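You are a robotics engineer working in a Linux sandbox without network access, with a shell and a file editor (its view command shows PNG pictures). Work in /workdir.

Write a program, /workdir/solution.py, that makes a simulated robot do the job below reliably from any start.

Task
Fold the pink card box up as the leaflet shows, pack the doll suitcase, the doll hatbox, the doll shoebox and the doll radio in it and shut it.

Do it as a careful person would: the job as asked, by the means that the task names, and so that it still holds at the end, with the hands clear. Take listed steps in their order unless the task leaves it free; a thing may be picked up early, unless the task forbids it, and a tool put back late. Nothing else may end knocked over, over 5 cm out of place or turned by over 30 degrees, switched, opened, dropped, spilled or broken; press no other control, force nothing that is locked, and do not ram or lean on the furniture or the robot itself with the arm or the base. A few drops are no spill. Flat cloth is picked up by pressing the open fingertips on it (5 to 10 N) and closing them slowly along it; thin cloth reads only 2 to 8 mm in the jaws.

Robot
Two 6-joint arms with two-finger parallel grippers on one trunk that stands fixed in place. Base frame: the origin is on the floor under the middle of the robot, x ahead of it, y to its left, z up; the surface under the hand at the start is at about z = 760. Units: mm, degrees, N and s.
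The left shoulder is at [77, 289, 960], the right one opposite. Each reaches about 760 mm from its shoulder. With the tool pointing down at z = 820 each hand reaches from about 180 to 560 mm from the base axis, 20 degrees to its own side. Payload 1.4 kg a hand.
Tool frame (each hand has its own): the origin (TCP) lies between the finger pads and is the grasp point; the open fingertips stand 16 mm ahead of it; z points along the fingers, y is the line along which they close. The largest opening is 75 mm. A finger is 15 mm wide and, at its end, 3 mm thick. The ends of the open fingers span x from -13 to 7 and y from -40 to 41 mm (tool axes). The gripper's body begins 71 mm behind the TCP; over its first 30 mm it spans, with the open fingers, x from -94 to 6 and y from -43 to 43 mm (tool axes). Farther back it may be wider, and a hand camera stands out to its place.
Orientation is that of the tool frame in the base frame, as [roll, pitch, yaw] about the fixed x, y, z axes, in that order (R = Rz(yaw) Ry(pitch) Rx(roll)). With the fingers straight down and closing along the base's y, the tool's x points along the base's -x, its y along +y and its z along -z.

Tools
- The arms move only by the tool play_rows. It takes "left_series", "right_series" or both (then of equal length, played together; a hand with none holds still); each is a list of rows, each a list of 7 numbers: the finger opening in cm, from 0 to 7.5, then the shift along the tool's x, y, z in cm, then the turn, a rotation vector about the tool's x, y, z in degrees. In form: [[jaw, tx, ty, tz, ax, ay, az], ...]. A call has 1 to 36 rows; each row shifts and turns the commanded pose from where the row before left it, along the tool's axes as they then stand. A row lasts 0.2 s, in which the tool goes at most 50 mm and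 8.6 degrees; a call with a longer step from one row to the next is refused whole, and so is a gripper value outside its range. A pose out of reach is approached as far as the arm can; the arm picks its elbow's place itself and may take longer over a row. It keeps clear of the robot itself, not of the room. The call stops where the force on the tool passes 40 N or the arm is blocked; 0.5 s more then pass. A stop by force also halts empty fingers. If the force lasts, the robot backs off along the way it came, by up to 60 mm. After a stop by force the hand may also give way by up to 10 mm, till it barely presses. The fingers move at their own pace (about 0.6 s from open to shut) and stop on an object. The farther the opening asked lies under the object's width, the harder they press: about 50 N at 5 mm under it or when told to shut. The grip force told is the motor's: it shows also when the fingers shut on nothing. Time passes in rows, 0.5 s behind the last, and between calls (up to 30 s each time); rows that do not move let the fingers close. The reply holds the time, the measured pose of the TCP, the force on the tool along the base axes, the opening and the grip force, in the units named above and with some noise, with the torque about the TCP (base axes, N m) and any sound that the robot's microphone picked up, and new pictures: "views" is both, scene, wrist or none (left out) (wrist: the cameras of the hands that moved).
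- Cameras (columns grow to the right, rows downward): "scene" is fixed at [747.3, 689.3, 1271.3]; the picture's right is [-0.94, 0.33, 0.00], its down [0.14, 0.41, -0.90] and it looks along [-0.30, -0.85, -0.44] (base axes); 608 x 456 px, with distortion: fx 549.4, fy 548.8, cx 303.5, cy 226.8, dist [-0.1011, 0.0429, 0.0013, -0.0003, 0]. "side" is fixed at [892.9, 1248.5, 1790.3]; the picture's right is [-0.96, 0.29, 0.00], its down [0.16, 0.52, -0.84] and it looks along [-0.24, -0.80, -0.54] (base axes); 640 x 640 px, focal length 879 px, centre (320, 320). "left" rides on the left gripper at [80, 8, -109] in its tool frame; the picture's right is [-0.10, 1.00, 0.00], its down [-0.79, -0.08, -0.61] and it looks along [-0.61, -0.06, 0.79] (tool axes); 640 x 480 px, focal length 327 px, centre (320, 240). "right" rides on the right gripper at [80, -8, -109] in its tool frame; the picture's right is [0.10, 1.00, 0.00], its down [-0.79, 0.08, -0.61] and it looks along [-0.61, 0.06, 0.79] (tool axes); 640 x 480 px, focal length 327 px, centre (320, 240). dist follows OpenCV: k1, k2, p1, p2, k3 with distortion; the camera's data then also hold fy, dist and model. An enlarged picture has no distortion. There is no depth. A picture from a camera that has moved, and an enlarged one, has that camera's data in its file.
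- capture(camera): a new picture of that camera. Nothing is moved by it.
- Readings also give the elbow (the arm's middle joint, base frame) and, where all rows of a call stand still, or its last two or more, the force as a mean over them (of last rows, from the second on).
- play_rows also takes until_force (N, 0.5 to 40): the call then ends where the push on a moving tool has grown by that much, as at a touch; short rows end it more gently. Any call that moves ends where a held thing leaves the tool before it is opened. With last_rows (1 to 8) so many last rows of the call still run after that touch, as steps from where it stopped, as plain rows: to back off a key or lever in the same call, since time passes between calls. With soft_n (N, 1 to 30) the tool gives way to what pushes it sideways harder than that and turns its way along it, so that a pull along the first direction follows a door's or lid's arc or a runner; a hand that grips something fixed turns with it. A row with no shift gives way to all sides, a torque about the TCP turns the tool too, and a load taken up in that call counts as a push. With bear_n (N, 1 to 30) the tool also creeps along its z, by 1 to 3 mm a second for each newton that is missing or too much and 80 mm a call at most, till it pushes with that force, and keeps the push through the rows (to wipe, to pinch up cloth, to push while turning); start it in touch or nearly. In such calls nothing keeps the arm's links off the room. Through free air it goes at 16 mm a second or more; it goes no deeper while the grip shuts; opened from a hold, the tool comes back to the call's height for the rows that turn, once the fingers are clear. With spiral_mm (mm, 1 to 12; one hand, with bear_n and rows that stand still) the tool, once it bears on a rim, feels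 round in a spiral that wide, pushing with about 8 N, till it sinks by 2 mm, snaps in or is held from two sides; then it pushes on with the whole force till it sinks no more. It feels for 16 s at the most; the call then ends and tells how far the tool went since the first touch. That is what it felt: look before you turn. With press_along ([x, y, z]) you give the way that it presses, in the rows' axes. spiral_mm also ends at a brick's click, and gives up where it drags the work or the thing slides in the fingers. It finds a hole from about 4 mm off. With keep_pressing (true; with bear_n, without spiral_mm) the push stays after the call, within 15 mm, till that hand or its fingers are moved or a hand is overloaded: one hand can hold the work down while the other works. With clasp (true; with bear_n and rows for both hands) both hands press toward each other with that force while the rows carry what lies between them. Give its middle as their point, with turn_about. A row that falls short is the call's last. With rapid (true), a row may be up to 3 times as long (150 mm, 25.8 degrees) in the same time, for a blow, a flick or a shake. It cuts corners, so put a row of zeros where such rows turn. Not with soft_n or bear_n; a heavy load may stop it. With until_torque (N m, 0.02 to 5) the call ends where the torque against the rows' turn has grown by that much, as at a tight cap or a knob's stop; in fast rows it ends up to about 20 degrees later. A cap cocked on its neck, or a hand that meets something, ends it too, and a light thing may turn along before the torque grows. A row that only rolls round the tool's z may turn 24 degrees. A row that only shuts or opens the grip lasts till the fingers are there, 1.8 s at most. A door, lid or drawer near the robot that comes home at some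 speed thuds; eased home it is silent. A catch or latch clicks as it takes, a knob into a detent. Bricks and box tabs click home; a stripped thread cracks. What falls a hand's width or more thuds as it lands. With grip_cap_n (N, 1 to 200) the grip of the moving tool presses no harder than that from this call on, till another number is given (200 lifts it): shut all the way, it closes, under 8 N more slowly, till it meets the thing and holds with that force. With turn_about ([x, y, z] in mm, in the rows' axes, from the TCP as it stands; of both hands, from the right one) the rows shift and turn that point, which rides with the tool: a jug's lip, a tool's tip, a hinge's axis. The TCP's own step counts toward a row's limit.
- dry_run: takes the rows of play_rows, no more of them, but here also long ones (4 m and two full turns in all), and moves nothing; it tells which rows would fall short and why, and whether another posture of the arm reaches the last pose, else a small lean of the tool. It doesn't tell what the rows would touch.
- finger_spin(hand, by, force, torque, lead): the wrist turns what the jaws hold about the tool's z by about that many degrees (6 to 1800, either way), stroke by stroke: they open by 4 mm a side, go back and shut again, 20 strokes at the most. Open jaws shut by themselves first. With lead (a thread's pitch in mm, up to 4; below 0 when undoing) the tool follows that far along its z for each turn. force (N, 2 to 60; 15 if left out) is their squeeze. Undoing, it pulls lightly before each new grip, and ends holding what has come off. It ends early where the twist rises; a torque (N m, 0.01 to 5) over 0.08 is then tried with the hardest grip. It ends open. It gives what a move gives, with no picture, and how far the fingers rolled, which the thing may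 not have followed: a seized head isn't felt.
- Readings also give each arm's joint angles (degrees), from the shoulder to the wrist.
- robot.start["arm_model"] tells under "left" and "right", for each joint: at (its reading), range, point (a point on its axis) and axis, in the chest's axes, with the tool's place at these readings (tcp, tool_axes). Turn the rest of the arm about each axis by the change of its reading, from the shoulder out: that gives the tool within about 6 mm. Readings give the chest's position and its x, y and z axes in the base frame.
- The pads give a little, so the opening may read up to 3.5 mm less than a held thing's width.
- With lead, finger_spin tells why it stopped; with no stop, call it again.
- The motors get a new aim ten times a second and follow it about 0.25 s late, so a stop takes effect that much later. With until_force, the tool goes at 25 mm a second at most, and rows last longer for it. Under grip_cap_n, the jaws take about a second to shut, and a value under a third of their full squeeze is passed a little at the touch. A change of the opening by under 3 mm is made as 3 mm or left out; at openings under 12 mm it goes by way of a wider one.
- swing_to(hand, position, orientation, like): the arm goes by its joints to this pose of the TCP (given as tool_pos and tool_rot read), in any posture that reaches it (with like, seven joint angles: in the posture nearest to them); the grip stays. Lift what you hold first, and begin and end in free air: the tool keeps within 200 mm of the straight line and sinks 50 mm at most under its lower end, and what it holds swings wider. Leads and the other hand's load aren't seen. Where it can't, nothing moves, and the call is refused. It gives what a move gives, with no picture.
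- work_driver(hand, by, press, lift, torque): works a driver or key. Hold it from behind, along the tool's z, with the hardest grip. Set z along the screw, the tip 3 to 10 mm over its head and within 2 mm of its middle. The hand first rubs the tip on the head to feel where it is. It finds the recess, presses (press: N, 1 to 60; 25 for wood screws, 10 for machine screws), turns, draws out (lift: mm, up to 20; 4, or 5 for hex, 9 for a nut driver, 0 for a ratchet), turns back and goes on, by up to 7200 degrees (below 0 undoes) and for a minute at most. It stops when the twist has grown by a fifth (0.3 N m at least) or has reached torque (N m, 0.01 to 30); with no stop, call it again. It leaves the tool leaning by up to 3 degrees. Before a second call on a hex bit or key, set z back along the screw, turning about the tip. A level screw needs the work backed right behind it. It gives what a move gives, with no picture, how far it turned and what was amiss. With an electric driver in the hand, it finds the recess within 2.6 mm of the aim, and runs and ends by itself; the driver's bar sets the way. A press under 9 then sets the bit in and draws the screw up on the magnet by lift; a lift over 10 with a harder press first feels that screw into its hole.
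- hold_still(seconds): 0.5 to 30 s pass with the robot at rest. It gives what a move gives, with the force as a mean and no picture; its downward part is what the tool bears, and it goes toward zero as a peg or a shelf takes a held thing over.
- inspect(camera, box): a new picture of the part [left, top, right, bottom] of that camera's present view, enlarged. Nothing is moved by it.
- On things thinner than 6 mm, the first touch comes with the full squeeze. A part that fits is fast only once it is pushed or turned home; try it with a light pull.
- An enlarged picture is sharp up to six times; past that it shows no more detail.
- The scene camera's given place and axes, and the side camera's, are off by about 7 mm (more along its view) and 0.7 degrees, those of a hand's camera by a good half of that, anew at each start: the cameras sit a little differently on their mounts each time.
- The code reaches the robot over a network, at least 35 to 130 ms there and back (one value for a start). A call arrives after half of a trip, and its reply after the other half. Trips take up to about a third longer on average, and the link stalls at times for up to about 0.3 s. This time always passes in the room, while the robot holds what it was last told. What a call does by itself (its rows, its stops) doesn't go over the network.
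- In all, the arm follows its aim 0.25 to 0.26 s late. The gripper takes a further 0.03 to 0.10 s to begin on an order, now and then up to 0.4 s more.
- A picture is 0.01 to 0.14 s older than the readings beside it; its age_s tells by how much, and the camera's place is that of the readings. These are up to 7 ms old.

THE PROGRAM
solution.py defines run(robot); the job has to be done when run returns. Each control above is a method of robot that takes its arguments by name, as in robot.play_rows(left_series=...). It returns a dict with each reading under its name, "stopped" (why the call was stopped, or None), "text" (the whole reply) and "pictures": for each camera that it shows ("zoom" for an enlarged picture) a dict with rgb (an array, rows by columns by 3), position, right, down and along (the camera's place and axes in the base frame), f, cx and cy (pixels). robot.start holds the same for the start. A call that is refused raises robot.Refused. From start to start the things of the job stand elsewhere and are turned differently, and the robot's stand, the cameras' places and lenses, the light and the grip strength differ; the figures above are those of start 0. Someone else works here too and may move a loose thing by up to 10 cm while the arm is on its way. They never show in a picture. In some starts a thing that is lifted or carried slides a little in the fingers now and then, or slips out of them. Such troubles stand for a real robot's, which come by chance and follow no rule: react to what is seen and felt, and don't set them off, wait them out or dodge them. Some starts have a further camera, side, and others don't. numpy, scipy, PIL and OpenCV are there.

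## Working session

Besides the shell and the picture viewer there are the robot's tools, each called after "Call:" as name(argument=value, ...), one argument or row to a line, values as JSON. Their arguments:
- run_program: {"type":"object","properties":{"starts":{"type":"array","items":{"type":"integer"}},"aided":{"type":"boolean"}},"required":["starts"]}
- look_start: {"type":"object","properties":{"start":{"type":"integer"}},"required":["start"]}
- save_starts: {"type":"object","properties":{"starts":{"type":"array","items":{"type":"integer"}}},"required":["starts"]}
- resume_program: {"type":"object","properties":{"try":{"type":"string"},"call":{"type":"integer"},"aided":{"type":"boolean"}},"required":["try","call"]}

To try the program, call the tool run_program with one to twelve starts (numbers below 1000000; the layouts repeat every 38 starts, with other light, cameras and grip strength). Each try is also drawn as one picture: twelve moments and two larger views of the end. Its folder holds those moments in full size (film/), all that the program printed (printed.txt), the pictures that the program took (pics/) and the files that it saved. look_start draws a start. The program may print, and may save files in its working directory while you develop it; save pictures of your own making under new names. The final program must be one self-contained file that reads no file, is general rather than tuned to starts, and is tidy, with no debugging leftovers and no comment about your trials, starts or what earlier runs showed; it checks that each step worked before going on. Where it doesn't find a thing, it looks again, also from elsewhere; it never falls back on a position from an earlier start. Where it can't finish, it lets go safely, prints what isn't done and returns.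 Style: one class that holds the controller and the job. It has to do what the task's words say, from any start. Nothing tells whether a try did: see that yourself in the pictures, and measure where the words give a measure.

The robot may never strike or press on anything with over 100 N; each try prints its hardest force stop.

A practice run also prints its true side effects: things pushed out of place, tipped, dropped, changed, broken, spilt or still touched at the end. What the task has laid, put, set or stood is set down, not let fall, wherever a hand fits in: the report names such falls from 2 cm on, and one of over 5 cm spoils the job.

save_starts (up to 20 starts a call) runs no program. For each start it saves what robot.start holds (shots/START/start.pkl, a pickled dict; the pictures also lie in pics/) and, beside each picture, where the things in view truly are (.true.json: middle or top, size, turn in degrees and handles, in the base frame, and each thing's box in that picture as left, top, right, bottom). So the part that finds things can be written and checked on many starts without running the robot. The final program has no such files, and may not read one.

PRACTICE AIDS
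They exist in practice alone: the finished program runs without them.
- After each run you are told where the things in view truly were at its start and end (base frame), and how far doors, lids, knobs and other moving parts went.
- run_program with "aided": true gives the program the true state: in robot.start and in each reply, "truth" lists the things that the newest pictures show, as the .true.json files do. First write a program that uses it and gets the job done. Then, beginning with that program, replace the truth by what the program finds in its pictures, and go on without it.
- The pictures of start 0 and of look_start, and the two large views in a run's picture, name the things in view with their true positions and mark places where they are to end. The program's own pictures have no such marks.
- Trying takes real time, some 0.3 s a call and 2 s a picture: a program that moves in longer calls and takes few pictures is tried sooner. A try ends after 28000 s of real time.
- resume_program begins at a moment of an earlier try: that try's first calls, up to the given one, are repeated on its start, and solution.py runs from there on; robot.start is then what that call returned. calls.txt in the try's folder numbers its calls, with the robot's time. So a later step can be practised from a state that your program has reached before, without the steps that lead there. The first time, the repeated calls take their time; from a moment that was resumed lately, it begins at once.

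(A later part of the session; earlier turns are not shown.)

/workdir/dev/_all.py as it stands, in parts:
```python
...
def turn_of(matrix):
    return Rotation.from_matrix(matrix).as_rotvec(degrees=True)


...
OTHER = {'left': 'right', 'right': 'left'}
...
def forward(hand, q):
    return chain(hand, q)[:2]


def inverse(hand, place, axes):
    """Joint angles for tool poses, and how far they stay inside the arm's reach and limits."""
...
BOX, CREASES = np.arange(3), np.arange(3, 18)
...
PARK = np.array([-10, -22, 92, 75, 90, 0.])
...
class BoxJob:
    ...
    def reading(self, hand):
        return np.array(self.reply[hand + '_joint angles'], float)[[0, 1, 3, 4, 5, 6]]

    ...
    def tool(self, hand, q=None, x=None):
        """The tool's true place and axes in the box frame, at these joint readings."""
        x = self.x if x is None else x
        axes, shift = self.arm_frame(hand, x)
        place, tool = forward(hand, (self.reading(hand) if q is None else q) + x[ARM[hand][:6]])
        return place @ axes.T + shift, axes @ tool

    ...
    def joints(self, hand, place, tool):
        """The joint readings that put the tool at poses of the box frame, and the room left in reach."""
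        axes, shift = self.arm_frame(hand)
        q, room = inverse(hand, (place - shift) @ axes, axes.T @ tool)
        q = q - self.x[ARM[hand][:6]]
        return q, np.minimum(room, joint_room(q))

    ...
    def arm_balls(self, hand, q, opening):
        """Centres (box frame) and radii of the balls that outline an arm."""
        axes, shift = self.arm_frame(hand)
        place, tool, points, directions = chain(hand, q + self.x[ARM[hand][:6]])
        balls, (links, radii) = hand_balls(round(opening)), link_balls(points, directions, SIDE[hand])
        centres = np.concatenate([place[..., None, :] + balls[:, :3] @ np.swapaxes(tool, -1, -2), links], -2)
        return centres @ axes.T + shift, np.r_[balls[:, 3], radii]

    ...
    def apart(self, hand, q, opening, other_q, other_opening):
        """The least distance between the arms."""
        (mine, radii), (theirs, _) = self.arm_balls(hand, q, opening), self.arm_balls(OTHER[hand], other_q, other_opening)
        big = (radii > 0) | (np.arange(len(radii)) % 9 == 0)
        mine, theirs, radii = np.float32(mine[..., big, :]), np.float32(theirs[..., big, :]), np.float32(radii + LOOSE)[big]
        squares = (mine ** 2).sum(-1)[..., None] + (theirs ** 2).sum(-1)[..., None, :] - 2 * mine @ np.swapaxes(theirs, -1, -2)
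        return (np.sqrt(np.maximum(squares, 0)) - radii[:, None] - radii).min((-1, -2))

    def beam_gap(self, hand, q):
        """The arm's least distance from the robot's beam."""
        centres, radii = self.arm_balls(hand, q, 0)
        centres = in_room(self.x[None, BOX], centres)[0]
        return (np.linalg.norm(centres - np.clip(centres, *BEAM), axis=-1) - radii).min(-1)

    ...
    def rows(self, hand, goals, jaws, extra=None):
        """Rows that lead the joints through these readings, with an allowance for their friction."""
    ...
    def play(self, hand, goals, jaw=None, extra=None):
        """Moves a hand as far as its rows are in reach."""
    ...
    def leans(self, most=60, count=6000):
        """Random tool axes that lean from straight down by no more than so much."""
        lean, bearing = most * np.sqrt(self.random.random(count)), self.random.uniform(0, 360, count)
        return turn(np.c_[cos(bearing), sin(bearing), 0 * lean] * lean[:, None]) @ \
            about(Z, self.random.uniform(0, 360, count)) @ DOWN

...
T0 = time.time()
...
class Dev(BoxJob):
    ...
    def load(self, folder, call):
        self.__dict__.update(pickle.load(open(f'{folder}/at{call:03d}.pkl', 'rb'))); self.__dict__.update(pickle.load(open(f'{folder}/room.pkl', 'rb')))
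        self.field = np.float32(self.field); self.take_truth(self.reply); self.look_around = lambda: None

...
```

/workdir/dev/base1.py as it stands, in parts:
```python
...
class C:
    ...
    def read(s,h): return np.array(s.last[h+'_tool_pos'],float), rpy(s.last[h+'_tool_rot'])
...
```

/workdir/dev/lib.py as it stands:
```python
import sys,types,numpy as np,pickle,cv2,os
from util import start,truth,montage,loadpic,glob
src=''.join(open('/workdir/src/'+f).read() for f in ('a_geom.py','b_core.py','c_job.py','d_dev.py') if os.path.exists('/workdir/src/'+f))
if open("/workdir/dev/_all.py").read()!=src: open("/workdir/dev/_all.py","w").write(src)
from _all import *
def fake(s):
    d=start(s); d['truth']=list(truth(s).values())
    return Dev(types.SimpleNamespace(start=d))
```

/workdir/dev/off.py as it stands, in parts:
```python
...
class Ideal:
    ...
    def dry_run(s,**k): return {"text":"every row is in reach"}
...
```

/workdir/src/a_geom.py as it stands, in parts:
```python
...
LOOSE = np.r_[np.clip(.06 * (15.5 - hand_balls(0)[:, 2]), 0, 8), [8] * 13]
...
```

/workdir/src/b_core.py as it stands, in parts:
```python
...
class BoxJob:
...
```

```bash
cd /workdir/src; cat e25.py | head -50; cat mk.sh; cat ../dev/ed.py; ls ../dev; grep -n "BEAM" a_geom.py | head; sed -n 598,608p b_core.py; grep -h "would" ../runs/072*/log.txt | cut -c1-250
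```

```text
class Exp(Dev):
    quiet = False

    def pry_move(self, name, length, along, top):
        _, point, axis, *_ = PANELS[name]
        out, angles = np.cross(Z, axis), np.r_[0, np.linspace(0, top, 5)]
        axes, side, merit = self.upright(out, (3, 4))
        jaws = length + np.where(angles == 0, 13, 5)
        tips = foremost(axes, -Z)[:, None] - np.multiply.outer(np.outer(side, jaws / 2), Y)
        shift, axes = self.random.uniform(*along, len(axes)), about(axis, angles) @ axes[:, None]
        places = (point + 1.5 * Z - 5 * out + np.outer(shift, abs(axis)))[:, None] - apply(axes, tips)
        places[:, 0] += 30 * Z
        return SimpleNamespace(places=places, axes=axes, jaws=jaws, tips=tips, shapes=[self.shape(**{name: a}) for a in angles],
                               merit=merit - .03 * abs(shift - np.mean(along)), touch=('table', PANELS[name][0]), name=name, side=side,
                               skip=[other for other in NAMES if name in carriers(other)], loads={1: -20 * Z, -1: -20 * Z})

    def pry(self, moves, tries):
        hand, move = self.arrange(moves)
        place, axes = forward(hand, self.goal[hand]); t = self.reply['t']; q = self.reading(hand)
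        r = self.robot.swing_to(hand=hand, position=place.tolist(), orientation=Rotation.from_matrix(axes).as_euler('xyz', degrees=True).tolist())
        self.reply = r; self.aim[hand] = place, axes
        print('swing', r['t'] - t, q - self.goal[hand], self.reading(hand) - self.goal[hand], [l for l in r['text'].split('\n') if not l.startswith(('t:', 'left_', 'right_', 'chest'))])
        tip = move.tips[1] + 12 * move.side * Y
        self.follow(hand, move.places[1] + [8 * Z, 0 * Z], move.axes[1], tip=tip, step=6)
        self.follow(hand, [move.places[1]] * 2, forces=[-3 * Z, -self.P0 * Z], tip=tip)
        print('width', self.clamp(hand, 0, self.S0))
        for k in range(2, 6):
            self.follow(hand, move.places[k], move.axes[k], forces=-self.P0 * Z, tip=move.tips[k], step=3)
        self.clamp(hand, move.jaws[1] + 4)
        self.follow(hand, move.places[-1] + [0 * Z, 30 * Z], tip=move.tips[k], step=6)
        self.look(**{move.name: 9})

    def steps(self):
        def s(name, length, along):
            step = SimpleNamespace(name=name, done=lambda: step.tries > 0, after={name: 9}, moves=lambda job: [job.pry_move(name, length, along, 46)], action=self.pry, tries=0)
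            return step
        return [[s('sideL', 48.1, (-40, 40)), s('sideR', 48.1, (-40, 40)), s('wingL', 40, (182, 220)), s('wingR', 40, (182, 220)), s('flap', 40.3, (-40, 40))]]


def run(robot):
    c = Exp(robot); c.P0, c.S0 = 20, 12; c.load('/workdir/runs/072_start0', 66); c.go()
#!/bin/bash
cd /workdir/src; cat a_geom.py b_core.py $( [ -f c_job.py ] && echo c_job.py ) d_dev.py "$@" > /workdir/solution.py; python -c "import ast;ast.parse(open('/workdir/solution.py').read())"
import re
def sub(f,a,b):
    f='/workdir/src/'+f; s=open(f).read(); assert s.count(a)==1,(f,a,s.count(a)); open(f,'w').write(s.replace(a,b))
def body(f,name,new):
    f='/workdir/src/'+f; s=open(f).read(); m=re.search(r'    def '+name+r'\(.*?(?=\n    (?:def |@|# ---)|\Z)',s,re.S); open(f,'w').write(s[:m.start()]+new.strip('\n')+'\n'+s[m.end():])
_all.py
ang.py
b_core_old1.py
b_core_old11.py
b_core_old5.py
base0.py
base1.py
c_job_old.py
c_job_old10.py
c_job_old11.py
c_job_old2.py
c_job_old3.py
c_job_old4.py
c_job_old5.py
c_job_old6.py
c_job_old9.py
cal_009_start25.pkl
cal_009_start34.pkl
d_dev_old1.py
e1.py
e2.py
e3.py
e4.py
ed.py
kin.py
lg.py
lib.py
lk.py
maps
maps.py
mkmaps.py
mont.py
mosaic.png
o.txt
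off.py
off_old.py
offall.sh
offsum.py
p1.py
p2.py
p3.py
p4.py
pk.py
sv.py
t1.py
t10.py
t11.py
t12.py
t2.py
t20.py
t21.py
t22.py
t23.py
t3.py
t30.py
t31.py
t32.py
t33.py
t34.py
t35.py
t36.py
t37.py
t38.py
t39.py
t4.py
t40.py
t41.py
t42.py
t43.py
t44.py
t45.py
t46.py
t47.py
t48.py
t49.py
t5.py
t50.py
t51.py
t52.py
t53.py
t54.py
t55.py
t56.py
t57.py
t58.py
t59.py
t6.py
t60.py
t61.py
t62.py
t63.py
t64.py
t65.py
t66.py
t67.py
t68.py
t69.py
t7.py
t8.py
t9.py
util.py
vis.py
354:BEAM, MAST = np.array([[-120, -435, 792], [178, 435, 862]]), 45
371:    beside = np.linalg.norm(GROUND[..., :2] - np.clip(GROUND[..., :2], *BEAM[:, :2]), axis=-1).astype(np.float32)
372:    squares = beside[..., None] ** 2 + np.float32(z - np.clip(z, *BEAM[:, 2] - TABLE)) ** 2
        self.force[hand] = forces[-1]

    def leans(self, most=60, count=6000):
        """Random tool axes that lean from straight down by no more than so much."""
        lean, bearing = most * np.sqrt(self.random.random(count)), self.random.uniform(0, 360, count)
        return turn(np.c_[cos(bearing), sin(bearing), 0 * lean] * lean[:, None]) @ \
            about(Z, self.random.uniform(0, 360, count)) @ DOWN

    # ------------------------------------------------------------ looking around

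    def lookouts(self, hand, low, high, steep, count=60000):
TROUBLE the left arm would fall short: row 6 (row 6: the arm would meet the other arm; short by 14.0 mm and 3.0 degrees; no clear posture reaches the last pose from here; it does with the tool turned by [-10.0, 11.0, -1.0] degrees about the base axes
TROUBLE the left arm would fall short: row 6 (row 6: the arm would meet the other arm; short by 13.0 mm and 3.0 degrees; no clear posture reaches the last pose from here; it does with the tool turned by [-10.0, 9.0, -7.0] degrees about the base axes)
TROUBLE the left arm would fall short: row 6 (row 6: the arm would meet the other arm; short by 25.0 mm and 5.0 degrees; no clear posture reaches the last pose from here)
TROUBLE the left arm would fall short: row 6 (row 6: the arm would meet the other arm; short by 34.0 mm and 7.0 degrees; no clear posture reaches the last pose from here)
TROUBLE the left arm would fall short: row 1 (row 1: the arm would meet the other arm; short by 3.0 mm and 1.0 degrees; no clear posture reaches the last pose from here; it does with the tool turned by [-10.0, 11.0, 1.0] degrees about the base axes)
TROUBLE the left arm would fall short: row 3, 4, 5, 6, 7, 8, 9 (row 3: the arm would meet the other arm; short by 7.0 mm and 0.0 degrees; no clear posture reaches the last pose from here; it does with the tool turned by [-10.0, 11.0, 0.0] degrees abo
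```

```bash
cd /workdir/src; cat > e26.py <<'EOF'

class Exp(Dev):
    def go(self):
        out = []
        self.x[BOX] = [400, 0, 0]
        def pose(hand, centre, spread):
            while True:
                axes = self.leans(55, 200); places = centre + self.random.uniform(-1, 1, (200, 3)) * spread
                q, room = self.joints(hand, places, axes)
                for a in q[room > 8]:
                    if self.beam_gap(hand, a) > 20: return a
        for n in range(16):
            other = ('left', 'right')[n % 2]; hand = OTHER[other]
            self.play(hand, np.linspace(self.reading(hand), PARK, 12))
            while True:
                hq = pose(other, np.array([0, 0, 215.]), [80, 120, 10])
                if self.arm_balls(other, hq, 0)[0][:, 2].min() > 180 and self.apart(other, hq, 0, PARK, 75) > 30: break
            try:
                self.play(other, np.linspace(self.reading(other), hq, 14), 0)
            except Stopped as e:
                print(e); continue
            hp = self.tool(other)[0]
            for k in range(45):
                while True:
                    q = pose(hand, hp, [170, 170, 50])
                    line = np.linspace(self.reading(hand), q, 60)
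                    ap = self.apart(hand, line, 0, self.reading(other), 0)
                    if ap.min() < -12 and ap[:5].min() > 45: break
                a, b = np.argmax(ap < 45), np.argmax(ap < -12)
                goals = np.r_[np.linspace(line[0], line[a], 5)[1:], np.linspace(line[a], line[min(b + 2, 59)], 28)]
                rows, (op, oa) = [], self.aim[hand]
                for g in goals:
                    p, A = forward(hand, g); rows.append([0., *map(float, oa.T @ (p - op) / 10), *map(float, turn_of(oa.T @ A))]); op, oa = p, A
                try: text = self.robot.dry_run(**{hand + '_series': rows})['text']
                except Exception as e: print(str(e)[:80]); continue
                out.append(dict(hand=hand, goals=goals, other=self.reading(other), aim=inverse(other, *self.aim[other])[0], text=text))
        pickle.dump(out, open('self.pkl', 'wb')); print(len(out), time.time() - T0)


def run(robot):
    Exp(robot).go()
EOF
./mk.sh e26.py
```

```text
(no output)
```

Call:
run_program(
  starts=[0],
  aided=true,
)

```text
start 0: the program ran to its end; ended at 229 s after 784 calls; force stops 0; side effects: none; picture: runs/075_start0/film.png
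truly, at the start (base frame, mm): pink card box middle [411.0, -192.0, 762.0], turned -137.0 degrees; doll suitcase middle [576.0, 14.0, 773.0], turned 33.0 degrees; pink card box inside top [412.0, -194.0, 763.0], turned -137.0 degrees; doll hatbox middle [655.0, 62.0, 773.0], turned 29.0 degrees; doll shoebox middle [535.0, 89.0, 773.0], turned 22.0 degrees; doll radio middle [615.0, 134.0, 772.0], turned 35.0 degrees; pink card box right side middle [323.0, -275.0, 762.0], turned to 0.0 degrees (shut 90.0, open 0.0); pink card box right front ear middle [256.0, -203.0, 762.0], turned to 0.0 degrees (shut 90.0, open 0.0); pink card box front wall middle [345.0, -122.0, 761.0], turned to -0.0 degrees (shut 90.0, open 0.0); pink card box wall top middle [327.0, -102.0, 761.0], turned to 0.0 degrees (shut 90.0, open 0.0); pink card box inner wall middle [308.0, -83.0, 761.0], turned to 0.0 degrees (shut 90.0, open 0.0); pink card box right back ear middle [388.0, -344.0, 762.0], turned to 0.0 degrees (shut 90.0, open 0.0); pink card box back wall middle [476.0, -262.0, 761.0], turned to -0.0 degrees (shut 90.0, open 0.0); pink card box left front ear middle [432.0, -39.0, 761.0], turned to -0.0 degrees (shut 90.0, open 0.0); pink card box left side middle [499.0, -110.0, 761.0], turned to 0.0 degrees (shut 90.0, open 0.0); pink card box right lid wing middle [459.0, -406.0, 761.0], turned to 0.0 degrees (shut 90.0, open 0.0)
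truly, at the end (base frame, mm): pink card box middle [411.0, -192.0, 762.0], turned -137.0 degrees; doll suitcase middle [576.0, 14.0, 773.0], turned 33.0 degrees; pink card box inside top [412.0, -194.0, 763.0], turned -137.0 degrees; doll hatbox middle [655.0, 62.0, 773.0], turned 29.0 degrees; doll shoebox middle [535.0, 89.0, 773.0], turned 22.0 degrees; doll radio middle [615.0, 134.0, 772.0], turned 35.0 degrees; pink card box left front ear middle [432.0, -39.0, 761.0], turned to -0.0 degrees (shut 90.0, open 0.0); small white tray middle [595.0, 76.0, 765.0], turned 29.0 degrees; pink card box inner wall middle [308.0, -83.0, 761.0], turned to 0.0 degrees (shut 90.0, open 0.0); pink card box wall top middle [327.0, -102.0, 761.0], turned to 0.0 degrees (shut 90.0, open 0.0); pink card box front wall middle [345.0, -122.0, 761.0], turned to -0.0 degrees (shut 90.0, open 0.0); pink card box left side middle [499.0, -110.0, 761.0], turned to 0.0 degrees (shut 90.0, open 0.0); pink card box left back ear middle [564.0, -180.0, 762.0], turned to 1.9 degrees (shut 90.0, open 0.0); pink card box right front ear middle [256.0, -203.0, 762.0], turned to 0.0 degrees (shut 90.0, open 0.0); twist tie middle [616.0, -173.0, 764.0], turned -135.0 degrees; pink card box back wall middle [476.0, -262.0, 761.0], turned to -0.0 degrees (shut 90.0, open 0.0)
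truly, parts that move: pink card box right side turns from 90 (shut) to 0 (open) degrees: 0 at the start, 0 to 0 on the way, 0 at the end; pink card box right front ear turns from 90 (shut) to 0 (open) degrees: 0 at the start, 0 to 0 on the way, 0 at the end; pink card box front wall turns from 90 (shut) to 0 (open) degrees: -0 at the start, -0 to -0 on the way, -0 at the end; pink card box wall top turns from 90 (shut) to 0 (open) degrees: 0 at the start, 0 to 0 on the way, 0 at the end; pink card box inner wall turns from 90 (shut) to 0 (open) degrees: 0 at the start, 0 to 0 on the way, 0 at the end; pink card box right back ear turns from 90 (shut) to 0 (open) degrees: 0 at the start, 0 to 0 on the way, 0 at the end; pink card box back wall turns from 90 (shut) to 0 (open) degrees: -0 at the start, -0 to -0 on the way, -0 at the end; pink card box left front ear turns from 90 (shut) to 0 (open) degrees: -0 at the start, -0 to -0 on the way, -0 at the end
720 324.958025932312
```

```bash
cd /workdir/dev; head -12 off.py; cat > t70.py <<'EOF'
import pickle,re,sys,numpy as np
from types import SimpleNamespace
exec(open('/workdir/src/a_geom.py').read()+open('/workdir/src/b_core.py').read()+open('/workdir/src/c_job.py').read())
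np.set_printoptions(precision=1,suppress=True,linewidth=200)
D=pickle.load(open('/workdir/runs/075_start0/self.pkl','rb'))
job=BoxJob.__new__(BoxJob); job.x=np.zeros(70)
import collections
why=collections.Counter(); A=[]
for d in D:
    m=re.search(r'fall short: rows? (\d+).*?\(row \d+: ([^;]*);',d['text'])
    why[m[2] if m else 'none']+=1
    ap=job.apart(d['hand'],d['goals'],0,d['aim'],0)
    if m and 'other arm' in m[2]:
        k=int(m[1])-1; 
        if k>4:
            (c,r),(c2,_)=job.arm_balls(d['hand'],d['goals'][k],0),job.arm_balls(OTHER[d['hand']],d['aim'],0)
            r=r+LOOSE; g=np.linalg.norm(c[:,None]-c2,axis=2)-r[:,None]-r; i,j=np.unravel_index(g.argmin(),g.shape); n=len(r)
            A.append((ap[k-1],ap[k],i-n,j-n))
        else: why['early']+=1; print('early',k,ap[:6])
    elif not m: why['min %d'%(ap.min()//10*10)]+=1
print(why); A=np.array(A); print(np.percentile(A[:,1],[0,5,25,50,75,90,95,99,100]))
print(A[np.argsort(-A[:,1])][:40])
EOF
python t70.py
```

```text
"""offline dry run: ideal robot, no physics"""
from lib import *
import _all,sys,time,inspect,traceback
class Ideal:
    def __init__(s,st):
        s.start=st; s.q={h:np.array(st[h+'_joint angles'])[[0,1,3,4,5,6]] for h in SIDE}; s.w={h:75. for h in SIDE}; s.n=0; s.t=0; s.held={h:0 for h in SIDE}
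    def dry_run(s,**k): return {"text":"every row is in reach"}
    def play_rows(s,left_series=None,right_series=None,**k):
        r={'stopped':None,'text':''}; s.n+=1; s.t+=.6+.2*len(left_series or right_series)
        for h,rows in (('left',left_series),('right',right_series)):
            for row in rows or []:
                if row[0]*10>s.held[h]: s.held[h]=0
Counter({'none': 452, 'the arm would meet the other arm': 268, 'min -30': 245, 'min -20': 135, 'min -40': 69, 'min -50': 2, 'min -10': 1})
[-38.4 -31.7 -24.4 -19.1 -15.4 -11.4  -8.1   6.2  12.8]
[[  15.7   12.8  -22.    -1. ]
 [  11.5    8.8  -30.    -1. ]
 [   9.4    6.5  -38.    -1. ]
 [   8.8    6.   -38.    -1. ]
 [   2.8    0.5  -22.    -1. ]
 [  -1.2   -3.9 -271.    -1. ]
 [  -1.8   -4.4  -68.    -1. ]
 [  -3.6   -6.1   -1.    -5. ]
 [  -4.4   -6.6  -38.    -1. ]
 [  -5.6   -7.5   -1.   -38. ]
 [  -4.8   -7.7 -242.    -1. ]
 [  -5.1   -7.8 -252.    -1. ]
 [  -5.2   -7.8 -297.   -14. ]
 [  -5.5   -8.  -252.    -1. ]
 [  -5.7   -8.4  -38.    -1. ]
 [  -7.2   -9.2  -68.    -1. ]
 [  -6.5   -9.4 -100.    -1. ]
 [  -8.7   -9.4  -39.    -1. ]
 [  -6.5   -9.5 -272.    -1. ]
 [  -6.8   -9.7  -74.    -1. ]
 [  -5.8   -9.8  -68.    -1. ]
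 [  -8.6  -10.9  -13.    -1. ]
 [  -9.1  -11.1  -68.    -2. ]
 [  -8.5  -11.1   -1.   -20. ]
 [  -9.5  -11.2   -1.   -13. ]
 [  -9.1  -11.2 -139.    -1. ]
 [ -10.6  -11.4  -80.    -1. ]
 [  -9.   -11.5   -1.   -13. ]
 [  -7.9  -11.5 -306.   -38. ]
 [  -9.2  -11.7   -1.   -13. ]
 [ -10.   -11.7   -1.   -13. ]
 [  -9.9  -12.   -42.    -2. ]
 [  -9.1  -12.1   -1.   -13. ]
 [  -9.9  -12.2  -80.    -1. ]
 [  -7.4  -12.2 -242.   -14. ]
 [ -12.   -12.2  -39.    -1. ]
 [  -9.9  -12.4   -1.   -13. ]
 [  -9.7  -12.5  -22.    -1. ]
 [ -12.6  -12.8  -41.    -1. ]
 [ -10.1  -12.9  -94.    -1. ]]
```

```bash
cd /workdir/dev; cat >> t70.py <<'EOF'
print()
P=[]
for d in D:
    m=re.search(r'fall short: rows? (\d+).*?\(row \d+: ([^;]*);',d['text'])
    P.append((d,int(m[1])-1 if m else None))
def test(outs,radii,back=None):
    global link_balls
    def link_balls(points, directions, side):
        shares = [(3, 0, 42), (3, .5, 38), (3, 1, 38)] + [(k, u, 44) for k in (1, 2) for u in (.4, .6, .8)] + [(2, 0, 52), (2, .2, 50)]
        centres = [points[..., k, :] * (1 - u) + points[..., k + 1, :] * u for k, u, _ in shares]
        centres += [points[..., 4, :] + side * out * directions[..., 4, :] for out in outs]
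        return np.stack(centres, -2), np.array([radius for _, _, radius in shares] + list(radii))
    hit=[float(job.apart(d['hand'],d['goals'][k],0,d['aim'],0)) for d,k in P if k is not None]
    free=[float(job.apart(d['hand'],d['goals'][:k],0,d['aim'],0).min()) for d,k in P if k is None]
    print(outs,radii,np.percentile(hit,[5,50,90,95,99,100]),np.percentile(free,[5,50,95]))
for o,r in (((45,70),(38,38)),((45,85),(38,38)),((45,95),(40,38)),((45,75),(38,48)),((45,80),(44,46)),((45,100),(42,32)),((45,70),(45,55))): test(o,r)
EOF
python t70.py | tail -7
```

```text
(45, 70) (38, 38) [-31.7 -19.1 -11.4  -8.1   6.2  12.8] [-34.2 -23.5 -14.3]
(45, 85) (38, 38) [-45.3 -26.  -17.5 -14.   -0.3   2.5] [-42.  -27.  -15.8]
(45, 95) (40, 38) [-53.6 -30.2 -18.6 -15.   -5.    1.6] [-51.1 -28.8 -16.1]
(45, 75) (38, 48) [-52.9 -31.8 -23.5 -20.5  -6.   -0.8] [-46.1 -29.4 -16.5]
(45, 80) (44, 46) [-53.9 -32.2 -23.7 -20.8  -6.2  -2.2] [-47.8 -29.8 -16.5]
(45, 100) (42, 32) [-50.9 -26.9 -14.8 -11.9  -1.9   7.7] [-49.2 -27.6 -15.3]
(45, 70) (45, 55) [-62.7 -36.4 -28.2 -24.8 -10.8  -4.2] [-54.5 -32.2 -16.5]
```

```bash
cd /workdir/dev; python lg.py 072 34 322 470 | cut -c1-150; echo; python lg.py 072 9 354 410
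```

```text
 STEP inner
 chose left q [32 12 147 8 79 76] lean 14 at [1 -186 18] hold (([40, 20, 19]), 23) 1s
 look 18 box off [1 0 0]
336 r pin tip [48 13 1] err [7 0 -1] F [2 0 24] w 0 back=0
338 l roll_front tip [2 -186 1] err [0 -4 -2] F [0 1 1] w 0
340 l roll_front tip [1 -80 81] err [-1 -1 1] F [1 -6 2] w 0 front=80 top=7 inner=6
342 l steer tip [1 -61 80] err [-2 0 -3] F [0 -6 0] w 0 front=91 top=12 inner=9
 share 1
344 l steer tip [-1 -62 73] err [-3 -1 0] F [0 -4 5] w 24 top=28 inner=13 earR=97 earL=97
 share 1
346 l steer tip [-1 -63 58] err [-4 2 -2] F [0 -1 5] w 49 top=50 earR=99 earL=99
 share 1
348 l steer tip [-1 -63 46] err [-4 1 0] F [1 1 4] w 58 top=68
 share 1
350 l steer tip [0 -60 34] err [-3 1 -1] F [0 -2 5] w 51 top=90 inner=11 earR=94 earL=94
 share 1
 !! 352 ['stopped in row 11 (left hand): the held thing left the tool; the commanded pose is now the measured one']
352 l roll_front tip [0 -56 3] err [0 0 0] F [0 0 0] w 34 front=88 top=97 inner=52 sideR=90 earR=90 earL=90
TROUBLE the left arm was stopped: stopped in row 11 (left hand): the held thing left the tool; the commanded pose is now the measured one
354 l withdraw tip [0 -56 3] err [0 0 0] F [0 0 0] w 34
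357 l withdraw tip [-1 -57 86] err [0 0 -3] F [0 1 0] w 52 front=51 top=54 inner=26
359 r withdraw tip [40 16 5] err [0 0 0] F [0 -1 2] w 0
361 r withdraw tip [48 20 85] err [1 -1 -3] F [-1 0 -1] w 0
 look 19 box off [2 -1 0]
 STEP inner
 chose left q [52 21 122 21 88 -86] lean 14 at [-16 -81 52] hold (([6, 46, 18]), 43) 2s
 look 20 box off [2 -1 0]
377 r pin tip [11 44 1] err [3 5 -1] F [1 0 22] w 0
379 l roll_front tip [-16 -77 35] err [0 0 -2] F [0 0 0] w 74
381 l roll_front tip [-16 -34 48] err [0 5 -1] F [0 -6 -2] w 75 front=90
383 l steer tip [-16 -37 48] err [0 4 0] F [-1 -1 0] w 66
 share 1
 !! 385 ['stopped in row 2 (left hand): the held thing left the tool; the commanded pose is now the measured one']
385 l steer tip [-16 -54 43] err [0 0 0] F [0 -1 0] w 57 front=57 rearL=95 box [379 -48 -140]
TROUBLE the left arm was stopped: stopped in row 2 (left hand): the held thing left the tool; the commanded pose is now the measured one
387 l withdraw tip [-17 -53 43] err [-1 0 0] F [0 0 0] w 57
390 l withdraw tip [-17 -56 129] err [0 4 2] F [1 0 -1] w 75 front=52
392 r withdraw tip [6 39 8] err [-1 1 0] F [1 -1 2] w 0
394 r withdraw tip [7 57 80] err [-2 2 -7] F [0 0 -1] w 0
 look 21 box off [2 0 0]
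 STEP inner
 chose left q [38 24 117 22 84 81] lean 14 at [-5 -81 51] hold (([25, 39, 19]), 26) 1s
 look 22 box off [2 0 0]
410 r pin tip [25 44 2] err [-3 6 0] F [0 0 24] w 0
412 l roll_front tip [-6 -73 37] err [-1 4 1] F [0 0 1] w 75 box [381 -49 -140]
414 l roll_front tip [-7 -34 50] err [-2 5 3] F [0 -7 -1] w 75 front=90
416 l steer tip [-7 -38 50] err [-2 3 2] F [0 -1 0] w 66 earR=91 earL=91
 share 1
418 l steer tip [-8 -44 49] err [-3 2 0] F [-1 -2 0] w 56 front=88 top=53 inner=28
 share 1
420 l steer tip [-8 -58 46] err [-3 -7 -4] F [-1 -1 0] w 48 front=71 top=27 inner=77
 share 1
422 l steer tip [-8 -61 46] err [-2 -5 -5] F [0 -2 -4] w 46 front=70 top=-1 inner=105
 share 1
424 l steer tip [-7 -61 44] err [-2 -5 2] F [-1 -7 6] w 46 inner=106
 share 2
426 l roll_front tip [-7 -56 35] err [-2 0 30] F [0 -11 20] w 45 front=80 top=5 inner=107 sideR=92 sideL=92 earR=129 earL=94
428 l seat_tabs tip [-7 -60 37] err [-2 0 23] F [-1 -2 11] w 45 front=76 top=8 earR=116
 pinch 45
432 l seat_tabs tip [-6 -60 36] err [-1 0 28] F [-2 -2 17] w 45
 pinch 45
436 l seat_tabs tip [-6 -59 38] err [-1 0 20] F [0 -4 6] w 45 earR=116
 pinch 45
440 l seat_tabs tip [-6 -59 37] err [-1 0 25] F [-1 -5 12] w 45
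 pinch 45
446 l seat_tabs tip [-8 -62 34] err [-2 -3 -2] F [1 0 21] w 46 front=74 top=15 inner=102 earR=115
448 l seat_tabs tip [-6 -60 38] err [2 2 4] F [0 -3 0] w 46
451 l seat_tabs tip [-7 -63 55] err [-2 4 -15] F [0 1 -8] w 45 front=65 top=13 inner=108 back=6 earR=94
454 l seat_tabs tip [-7 -66 44] err [-2 2 -8] F [-1 -2 1] w 45 front=67 inner=108 back=3
456 l seat_tabs tip [-7 -66 42] err [-1 1 -10] F [0 -2 2] w 45
458 l seat_tabs tip [-8 -67 37] err [-2 0 -15] F [0 -5 6] w 45 front=69 top=11 inner=110 back=1
460 l seat_tabs tip [-7 -62 65] err [-1 6 -15] F [-1 2 -9] w 45 front=60 inner=108 back=10 box [383 -51 -140]
 look 23 box off [0 2 0]
 STEP tabs
 chose left q [53 41 96 41 88 -84] lean 2 at [-3 -60 22] hold None 0s
466 r unpin tip [24 43 27] err [-4 6 -8] F [0 0 0] w 0 front=57 top=13 back=7 earR=92 earL=93 box [381 -50 -140]
 !! 470 ['stopped in row 34 (left hand): the arm was blocked; the commanded pose is now the measured one']
TROUBLE the left arm was stopped: stopped in row 34 (left hand): the arm was blocked; the commanded pose is now the measured one
 look 24 box off [0 0 0] front=62 top=7 inner=113 back=14 earR=94 earL=99 box [292 -95 115]

 STEP inner
 chose left q [23 22 131 19 83 58] lean 13 at [-5 -186 17] hold (([17, 48, 18]), 29) 1s
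 look 21 box off [-2 -1 0]
368 r pin tip [25 42 0] err [4 1 -2] F [1 1 22] w 0 back=0
370 l roll_front tip [-10 -186 1] err [-5 -4 -2] F [0 1 2] w 0
372 l roll_front tip [-10 -82 80] err [-6 -3 0] F [1 -4 0] w 0 front=79 top=6 inner=5
374 l steer tip [-10 -59 79] err [-5 2 -4] F [0 -4 2] w 0 front=91 top=13 inner=10 earR=96 earL=96
 share 1
376 l steer tip [-10 -61 73] err [-5 0 0] F [-1 -1 3] w 24 top=28 inner=13 earR=101 earL=100
 share 1
378 l steer tip [-12 -62 59] err [-7 3 -1] F [-1 1 4] w 49 top=50 earR=102 earL=102
 share 1
380 l steer tip [-12 -61 46] err [-7 3 0] F [0 -1 6] w 58 top=68
 share 1
382 l steer tip [-11 -58 34] err [-6 3 -1] F [0 -1 5] w 52 top=90 inner=12 sideR=90 earR=99 earL=97
 share 1
384 l roll_front tip [-10 -56 1] err [-5 0 -4] F [1 -4 7] w 32 front=90 top=98 inner=52 sideR=92 sideL=91 earR=92 earL=91
386 l seat_tabs tip [-11 -57 4] err [-6 2 -10] F [-1 3 -3] w 33 front=89 earR=90 earL=90
 pinch 9
391 l seat_tabs tip [-12 -68 2] err [-3 -1 -2] F [0 -1 22] w 9 front=90 top=71 inner=109 earR=90
393 l seat_tabs tip [-12 -68 3] err [0 0 1] F [2 -1 2] w 9
396 l seat_tabs tip [-8 -72 68] err [-3 -4 -3] F [0 -1 -1] w 28 top=70
399 l seat_tabs tip [-10 -71 52] err [-5 -4 0] F [-1 2 10] w 3 inner=108
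401 l seat_tabs tip [-11 -71 52] err [-6 -3 0] F [0 0 13] w 3
403 l seat_tabs tip [-12 -72 51] err [-6 -4 -1] F [0 -1 19] w 3
405 l seat_tabs tip [-6 -69 76] err [0 -1 -4] F [1 -1 -1] w 3
 look 22 box off [-2 0 0]
 STEP tabs
 chose left q [46 43 91 48 90 -100] lean 1 at [-6 -60 22] hold None 0s
```

```bash
cd /workdir/dev; python lg.py 072 25 350 369 | grep -v share| cut -c1-150; echo; python lg.py 072 33 316 337| grep -v share; echo;  python lg.py 072 3 336 389| grep -v share; echo; python lg.py 072 9 409 480
```

```text
350 l roll_front tip [14 -55 7] err [0 1 2] F [-1 -4 6] w 33 top=99 inner=51 earR=92 earL=92
352 l seat_tabs tip [15 -56 7] err [2 3 -7] F [2 3 -3] w 33
 pinch 9
 !! 357 ['heard: click, click']
357 l seat_tabs tip [12 -70 0] err [-3 -3 -10] F [1 2 19] w 10 front=90 top=81 inner=100 earR=90 earL=90
359 l seat_tabs tip [16 -67 4] err [3 3 4] F [0 2 2] w 9
362 l seat_tabs tip [14 -70 67] err [1 -2 -3] F [0 1 0] w 28 inner=98
365 l seat_tabs tip [12 -70 77] err [-1 -1 -3] F [0 -2 -1] w 4
 look 20 box off [1 -1 0]
 STEP wingL
 STEP wingR
 STEP flap
 STEP wingL
 STEP wingR
 STEP flap
 STEP wingL
 STEP wingR
 STEP flap

316 l steer tip [-7 -62 33] err [-2 -1 -2] F [-1 -1 6] w 51 top=95 sideR=90 earR=94 earL=94
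318 l roll_front tip [-8 -54 4] err [-3 2 -1] F [1 -4 6] w 35 front=90 top=97 inner=51 earR=91 earL=91
320 l seat_tabs tip [-8 -57 11] err [-4 3 -3] F [-2 5 2] w 35 front=86 top=66 inner=80 earR=89 earL=89
 pinch 8
 !! 325 ['heard: click, click']
325 l seat_tabs tip [-9 -68 4] err [-2 -1 -5] F [0 0 19] w 9 front=90 top=81 inner=100
327 l seat_tabs tip [-9 -67 7] err [0 1 2] F [0 0 2] w 9
330 l seat_tabs tip [-6 -70 67] err [-1 -2 -4] F [0 0 -1] w 28 inner=99
333 l seat_tabs tip [-5 -69 78] err [1 -2 -3] F [0 0 -1] w 4
 look 18 box off [0 0 0]
 STEP wingL
 chose right q [12 53 75 57 91 -94] lean 4 at [-108 192 18] hold (([59, 173, 19]), 40) 0s

 STEP inner
 STEP inner
 chose left q [64 47 89 10 88 -27] lean 32 at [-46 -186 18] hold (([23, 23, 20]), 34) 1s
 look 21 box off [0 -1 0]
348 r pin tip [25 16 -5] err [4 -4 -7] F [0 2 20] w 0
350 l roll_front tip [-40 -184 10] err [-1 0 5] F [-2 -2 4] w 0 front=2 top=-2 inner=-1
352 l roll_front tip [-39 -66 90] err [0 14 7] F [-3 -2 -1] w 0 front=7
354 l steer tip [-52 -35 85] err [-12 26 -1] F [0 0 0] w 0
356 l steer tip [-50 -56 62] err [-11 7 -14] F [4 3 0] w 24 earL=92
358 l steer tip [-43 -65 53] err [-4 1 -9] F [3 2 1] w 49 front=6 sideL=90 earL=66
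360 l steer tip [-37 -63 49] err [2 2 1] F [0 1 4] w 58 front=0 top=-0 inner=-0 sideL=92 earL=64
362 l steer tip [-36 -61 43] err [3 0 6] F [0 -1 6] w 51
364 l roll_front tip [-45 -51 6] err [-6 5 -2] F [-2 -4 6] w 35 front=7 sideL=87 earL=52
366 l seat_tabs tip [-42 -55 10] err [-2 5 -6] F [6 6 -2] w 35
 pinch 0
371 l seat_tabs tip [-46 -74 0] err [-6 -6 -11] F [0 -1 21] w 0 earL=63
373 l seat_tabs tip [-43 -72 11] err [3 2 11] F [-5 -5 1] w 0
376 l seat_tabs tip [-40 -68 73] err [0 0 0] F [-2 -1 1] w 28 earL=74
379 l seat_tabs tip [-56 -77 25] err [-16 -9 -29] F [1 1 1] w 4 earL=59
381 l seat_tabs tip [-66 -82 9] err [-26 -14 -46] F [4 3 5] w 4 front=6 sideL=84 earL=30
383 l seat_tabs tip [-72 -83 8] err [-32 -15 -47] F [4 3 11] w 4 sideL=82 earL=24
385 l seat_tabs tip [-75 -94 68] err [-2 -1 -4] F [2 2 -2] w 4 front=7 sideL=80 earL=54
 look 22 box off [0 -1 0]
 STEP earL
 chose left q [57 52 70 36 111 54] lean 31 at [-76 -120 43] hold (([23, 23, 20]), 34) 1s
 look 23 box off [0 -1 0]

 STEP tabs
 chose left q [46 43 91 48 90 -100] lean 1 at [-6 -60 22] hold None 0s
411 r unpin tip [24 39 32] err [3 -1 -3] F [-1 1 -1] w 0 front=52 top=53 inner=64 earL=89
 look 23 box off [-2 0 0]
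423 l seat_tabs tip [-10 -62 48] err [-4 -2 33] F [4 -3 18] w 36 front=50 top=61 inner=61
 pinch 0
428 l seat_tabs tip [-7 -73 -1] err [3 -8 -13] F [-1 0 19] w 0 front=48 top=54 earR=88 earL=88 rearL=94 box [437 -72 -132]
430 l seat_tabs tip [-12 -74 0] err [-4 -1 2] F [1 0 1] w 0
433 l seat_tabs tip [-12 -71 66] err [-6 -3 -5] F [0 0 -1] w 28 box [442 -83 -134]
436 l seat_tabs tip [-6 -78 33] err [0 -10 -20] F [-1 -1 1] w 4
438 l seat_tabs tip [0 -82 23] err [6 -14 -30] F [0 0 2] w 4
440 l seat_tabs tip [6 -90 7] err [12 -22 -46] F [0 -1 1] w 4
442 l seat_tabs tip [-10 -73 75] err [-4 -3 -6] F [0 -1 0] w 4
 look 24 box off [0 0 0]
 STEP tabs
 chose right q [38 55 69 54 89 -11] lean 3 at [-9 -60 22] hold None 0s
 look 25 box off [0 -1 0]
456 r seat_tabs tip [-12 -72 43] err [-2 -12 28] F [0 -2 9] w 36 front=46 top=57 inner=66 back=-3 box [440 -81 -134]
 pinch 2
461 r seat_tabs tip [-12 -83 24] err [0 -5 -12] F [-1 -1 17] w 3 front=12 top=10 inner=85 rearR=100 box [473 -108 -133]
463 r seat_tabs tip [-13 -85 28] err [-1 -2 4] F [5 0 1] w 3 top=28 inner=66
466 r seat_tabs tip [-9 -73 67] err [1 -4 -4] F [1 1 -1] w 28 front=26 top=31 inner=63 back=0 box [464 -108 -135]
469 r seat_tabs tip [-10 -69 46] err [0 -1 -7] F [-2 2 5] w 3 front=9 top=44 inner=79
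471 r seat_tabs tip [-8 -62 35] err [2 7 -18] F [0 2 4] w 3 top=54 inner=91 box [463 -104 -133]
473 r seat_tabs tip [-1 -63 14] err [9 5 -39] F [-2 2 5] w 3 front=13 top=72 inner=105 earR=89 earL=89 box [449 -98 -132]
475 r seat_tabs tip [-8 -70 75] err [1 -1 -6] F [0 0 0] w 3 front=28 top=41 inner=63 earR=93 earL=93 box [446 -97 -134]
 look 26 box off [-1 0 0]
 STEP tabs
 chose left q [41 60 60 61 90 88] lean 3 at [8 -60 22] hold None 0s
 look 27 box off [-1 -1 0]
```

```bash
cd /workdir/dev; python lg.py 072 33 337 560 | grep -v "STEP\|look\|miss\|lead\|squash\|unpin"| cut -c1-130 | head -75
```

```text
 chose right q [12 53 75 57 91 -94] lean 4 at [-108 192 18] hold (([59, 173, 19]), 40) 0s
351 l pin tip [52 168 -2] err [-2 -10 -4] F [4 -3 23] w 0 box [346 -99 -164]
353 r break_crease tip [-133 185 0] err [4 -3 1] F [3 -1 4] w 60
355 r break_crease tip [-124 187 0] err [9 2 0] F [-12 0 3] w 61
357 r break_crease tip [-123 188 11] err [0 1 3] F [-15 0 -2] w 61 wingL=14
359 r break_crease tip [-118 188 15] err [4 1 1] F [-14 1 1] w 61 wingL=25
361 r break_crease tip [-115 188 21] err [4 1 2] F [-13 0 4] w 61 wingL=36
363 r break_crease tip [-141 187 52] err [0 -1 2] F [3 0 1] w 60 wingL=14
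369 l pin tip [55 168 -2] err [0 -9 -4] F [0 -4 21] w 0
371 r fold_flat tip [-128 187 1] err [3 -1 1] F [0 0 4] w 60
373 r fold_flat tip [-73 187 17] err [15 -1 -9] F [-6 0 0] w 30 wingL=148
379 r fold_flat tip [-109 189 59] err [2 1 0] F [1 1 -2] w 30 wingL=95
 chose right q [-13 13 143 20 85 61] lean 6 at [109 180 19] hold (([-8, 155, 18]), 49) 0s
397 l pin tip [2 157 -4] err [5 -5 -6] F [-3 0 22] w 0
399 r break_crease tip [140 184 0] err [3 -1 1] F [0 1 7] w 60
401 r break_crease tip [127 186 1] err [-14 2 1] F [13 0 -1] w 61
403 r break_crease tip [16 221 53] err [-110 35 44] F [-3 2 0] w 60
405 r break_crease tip [142 183 52] err [1 -2 2] F [-2 0 0] w 60
 chose right q [-12 32 114 14 72 -23] lean 27 at [-28 270 20] hold (([-20, 125 , 19]), 26) 0s
421 l pin tip [-14 122 -3] err [3 -8 -5] F [0 -3 28] w 0
423 r break_crease tip [-26 297 0] err [4 -1 1] F [1 0 5] w 60
425 r break_crease tip [-25 287 -1] err [1 -10 0] F [0 11 3] w 61
427 r break_crease tip [-25 286 12] err [0 -1 4] F [0 14 0] w 61 lid=3 flap=6
429 r break_crease tip [-25 284 15] err [0 0 1] F [0 15 0] w 61 flap=9
431 r break_crease tip [-25 284 19] err [0 3 -1] F [-1 16 -1] w 61 lid=4 flap=10
433 r break_crease tip [-25 283 23] err [0 5 -2] F [0 17 0] w 62 flap=13
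 !! 435 ['stopped in row 4 (right hand): the arm was blocked; the commanded pose is now the measured one']
435 r break_crease tip [-22 270 24] err [0 0 0] F [1 0 0] w 60 lid=0 flap=10
TROUBLE the right arm was stopped: stopped in row 4 (right hand): the arm was blocked; the commanded pose is now the measured one
437 r withdraw tip [-25 240 31] err [2 0 0] F [1 0 0] w 60
440 r withdraw tip [-14 244 114] err [1 0 0] F [-2 1 0] w 75
442 l withdraw tip [-23 128 9] err [0 0 0] F [0 -3 0] w 0
444 l withdraw tip [-14 114 75] err [4 -5 -16] F [0 -1 -1] w 0
 chose right q [-12 32 114 11 72 -23] lean 29 at [-35 270 19] hold (([29, 132, 19]), 28) 0s
460 l pin tip [30 122 -10] err [5 -15 -12] F [1 -6 28] w 0
462 l pin tip [28 122 -5] err [3 -14 -7] F [1 -2 24] w 0
464 r fold_flat tip [-35 288 0] err [2 -5 0] F [2 0 6] w 60
466 r fold_flat tip [-38 270 24] err [-1 -4 4] F [0 8 1] w 56 flap=49 box [344 -97 -162]
478 r fold_flat tip [-36 290 58] err [1 -4 -2] F [0 -1 -1] w 30 flap=50
 chose right q [-13 14 142 21 86 60] lean 6 at [109 182 18] hold (([1, 149, 18]), 43) 0s
494 l pin tip [16 143 -6] err [10 -11 -8] F [-2 -3 24] w 0 box [345 -100 -162]
496 r break_crease tip [140 182 0] err [3 -5 1] F [0 0 5] w 60
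498 r break_crease tip [126 182 1] err [-14 0 1] F [17 -2 0] w 61
500 r break_crease tip [-7 222 67] err [-132 40 58] F [-2 2 0] w 60
502 r break_crease tip [140 182 50] err [-1 -4 0] F [-2 1 0] w 60
 slide from [348 -98 198] to [330 6 208] in 6
 chose right q [42 42 90 50 89 24] lean 1 at [2 -72 36] hold None 1s
518 r take tip [1 -76 27] err [0 -5 6] F [0 0 0] w 36
521 r slide tip [-2 -179 28] err [0 -5 7] F [-2 -2 0] w 9 inner=100 box [324 11 -151]
524 r let_go tip [3 -74 70] err [1 -3 4] F [-2 -1 0] w 36 inner=99
 chose right q [23 15 141 18 88 -95] lean 8 at [109 210 19] hold (([-50, 160, 19]), 36) 2s
538 l pin tip [-41 147 -8] err [5 -16 -10] F [-4 2 28] w 0
540 r break_crease tip [139 211 -1] err [2 -6 0] F [0 0 6] w 60
542 r break_crease tip [122 211 1] err [-17 0 2] F [16 2 -2] w 61 wingR=1
544 r break_crease tip [-17 211 78] err [-137 0 68] F [2 0 -6] w 59 wingR=0
546 r break_crease tip [141 213 52] err [0 -3 2] F [-1 1 -1] w 60
 chose right q [11 19 134 23 91 73] lean 6 at [108 190 18] hold (([-50, 160, 19]), 36) 1s
560 r break_crease tip [141 178 -1] err [4 -6 0] F [-1 0 3] w 60
```

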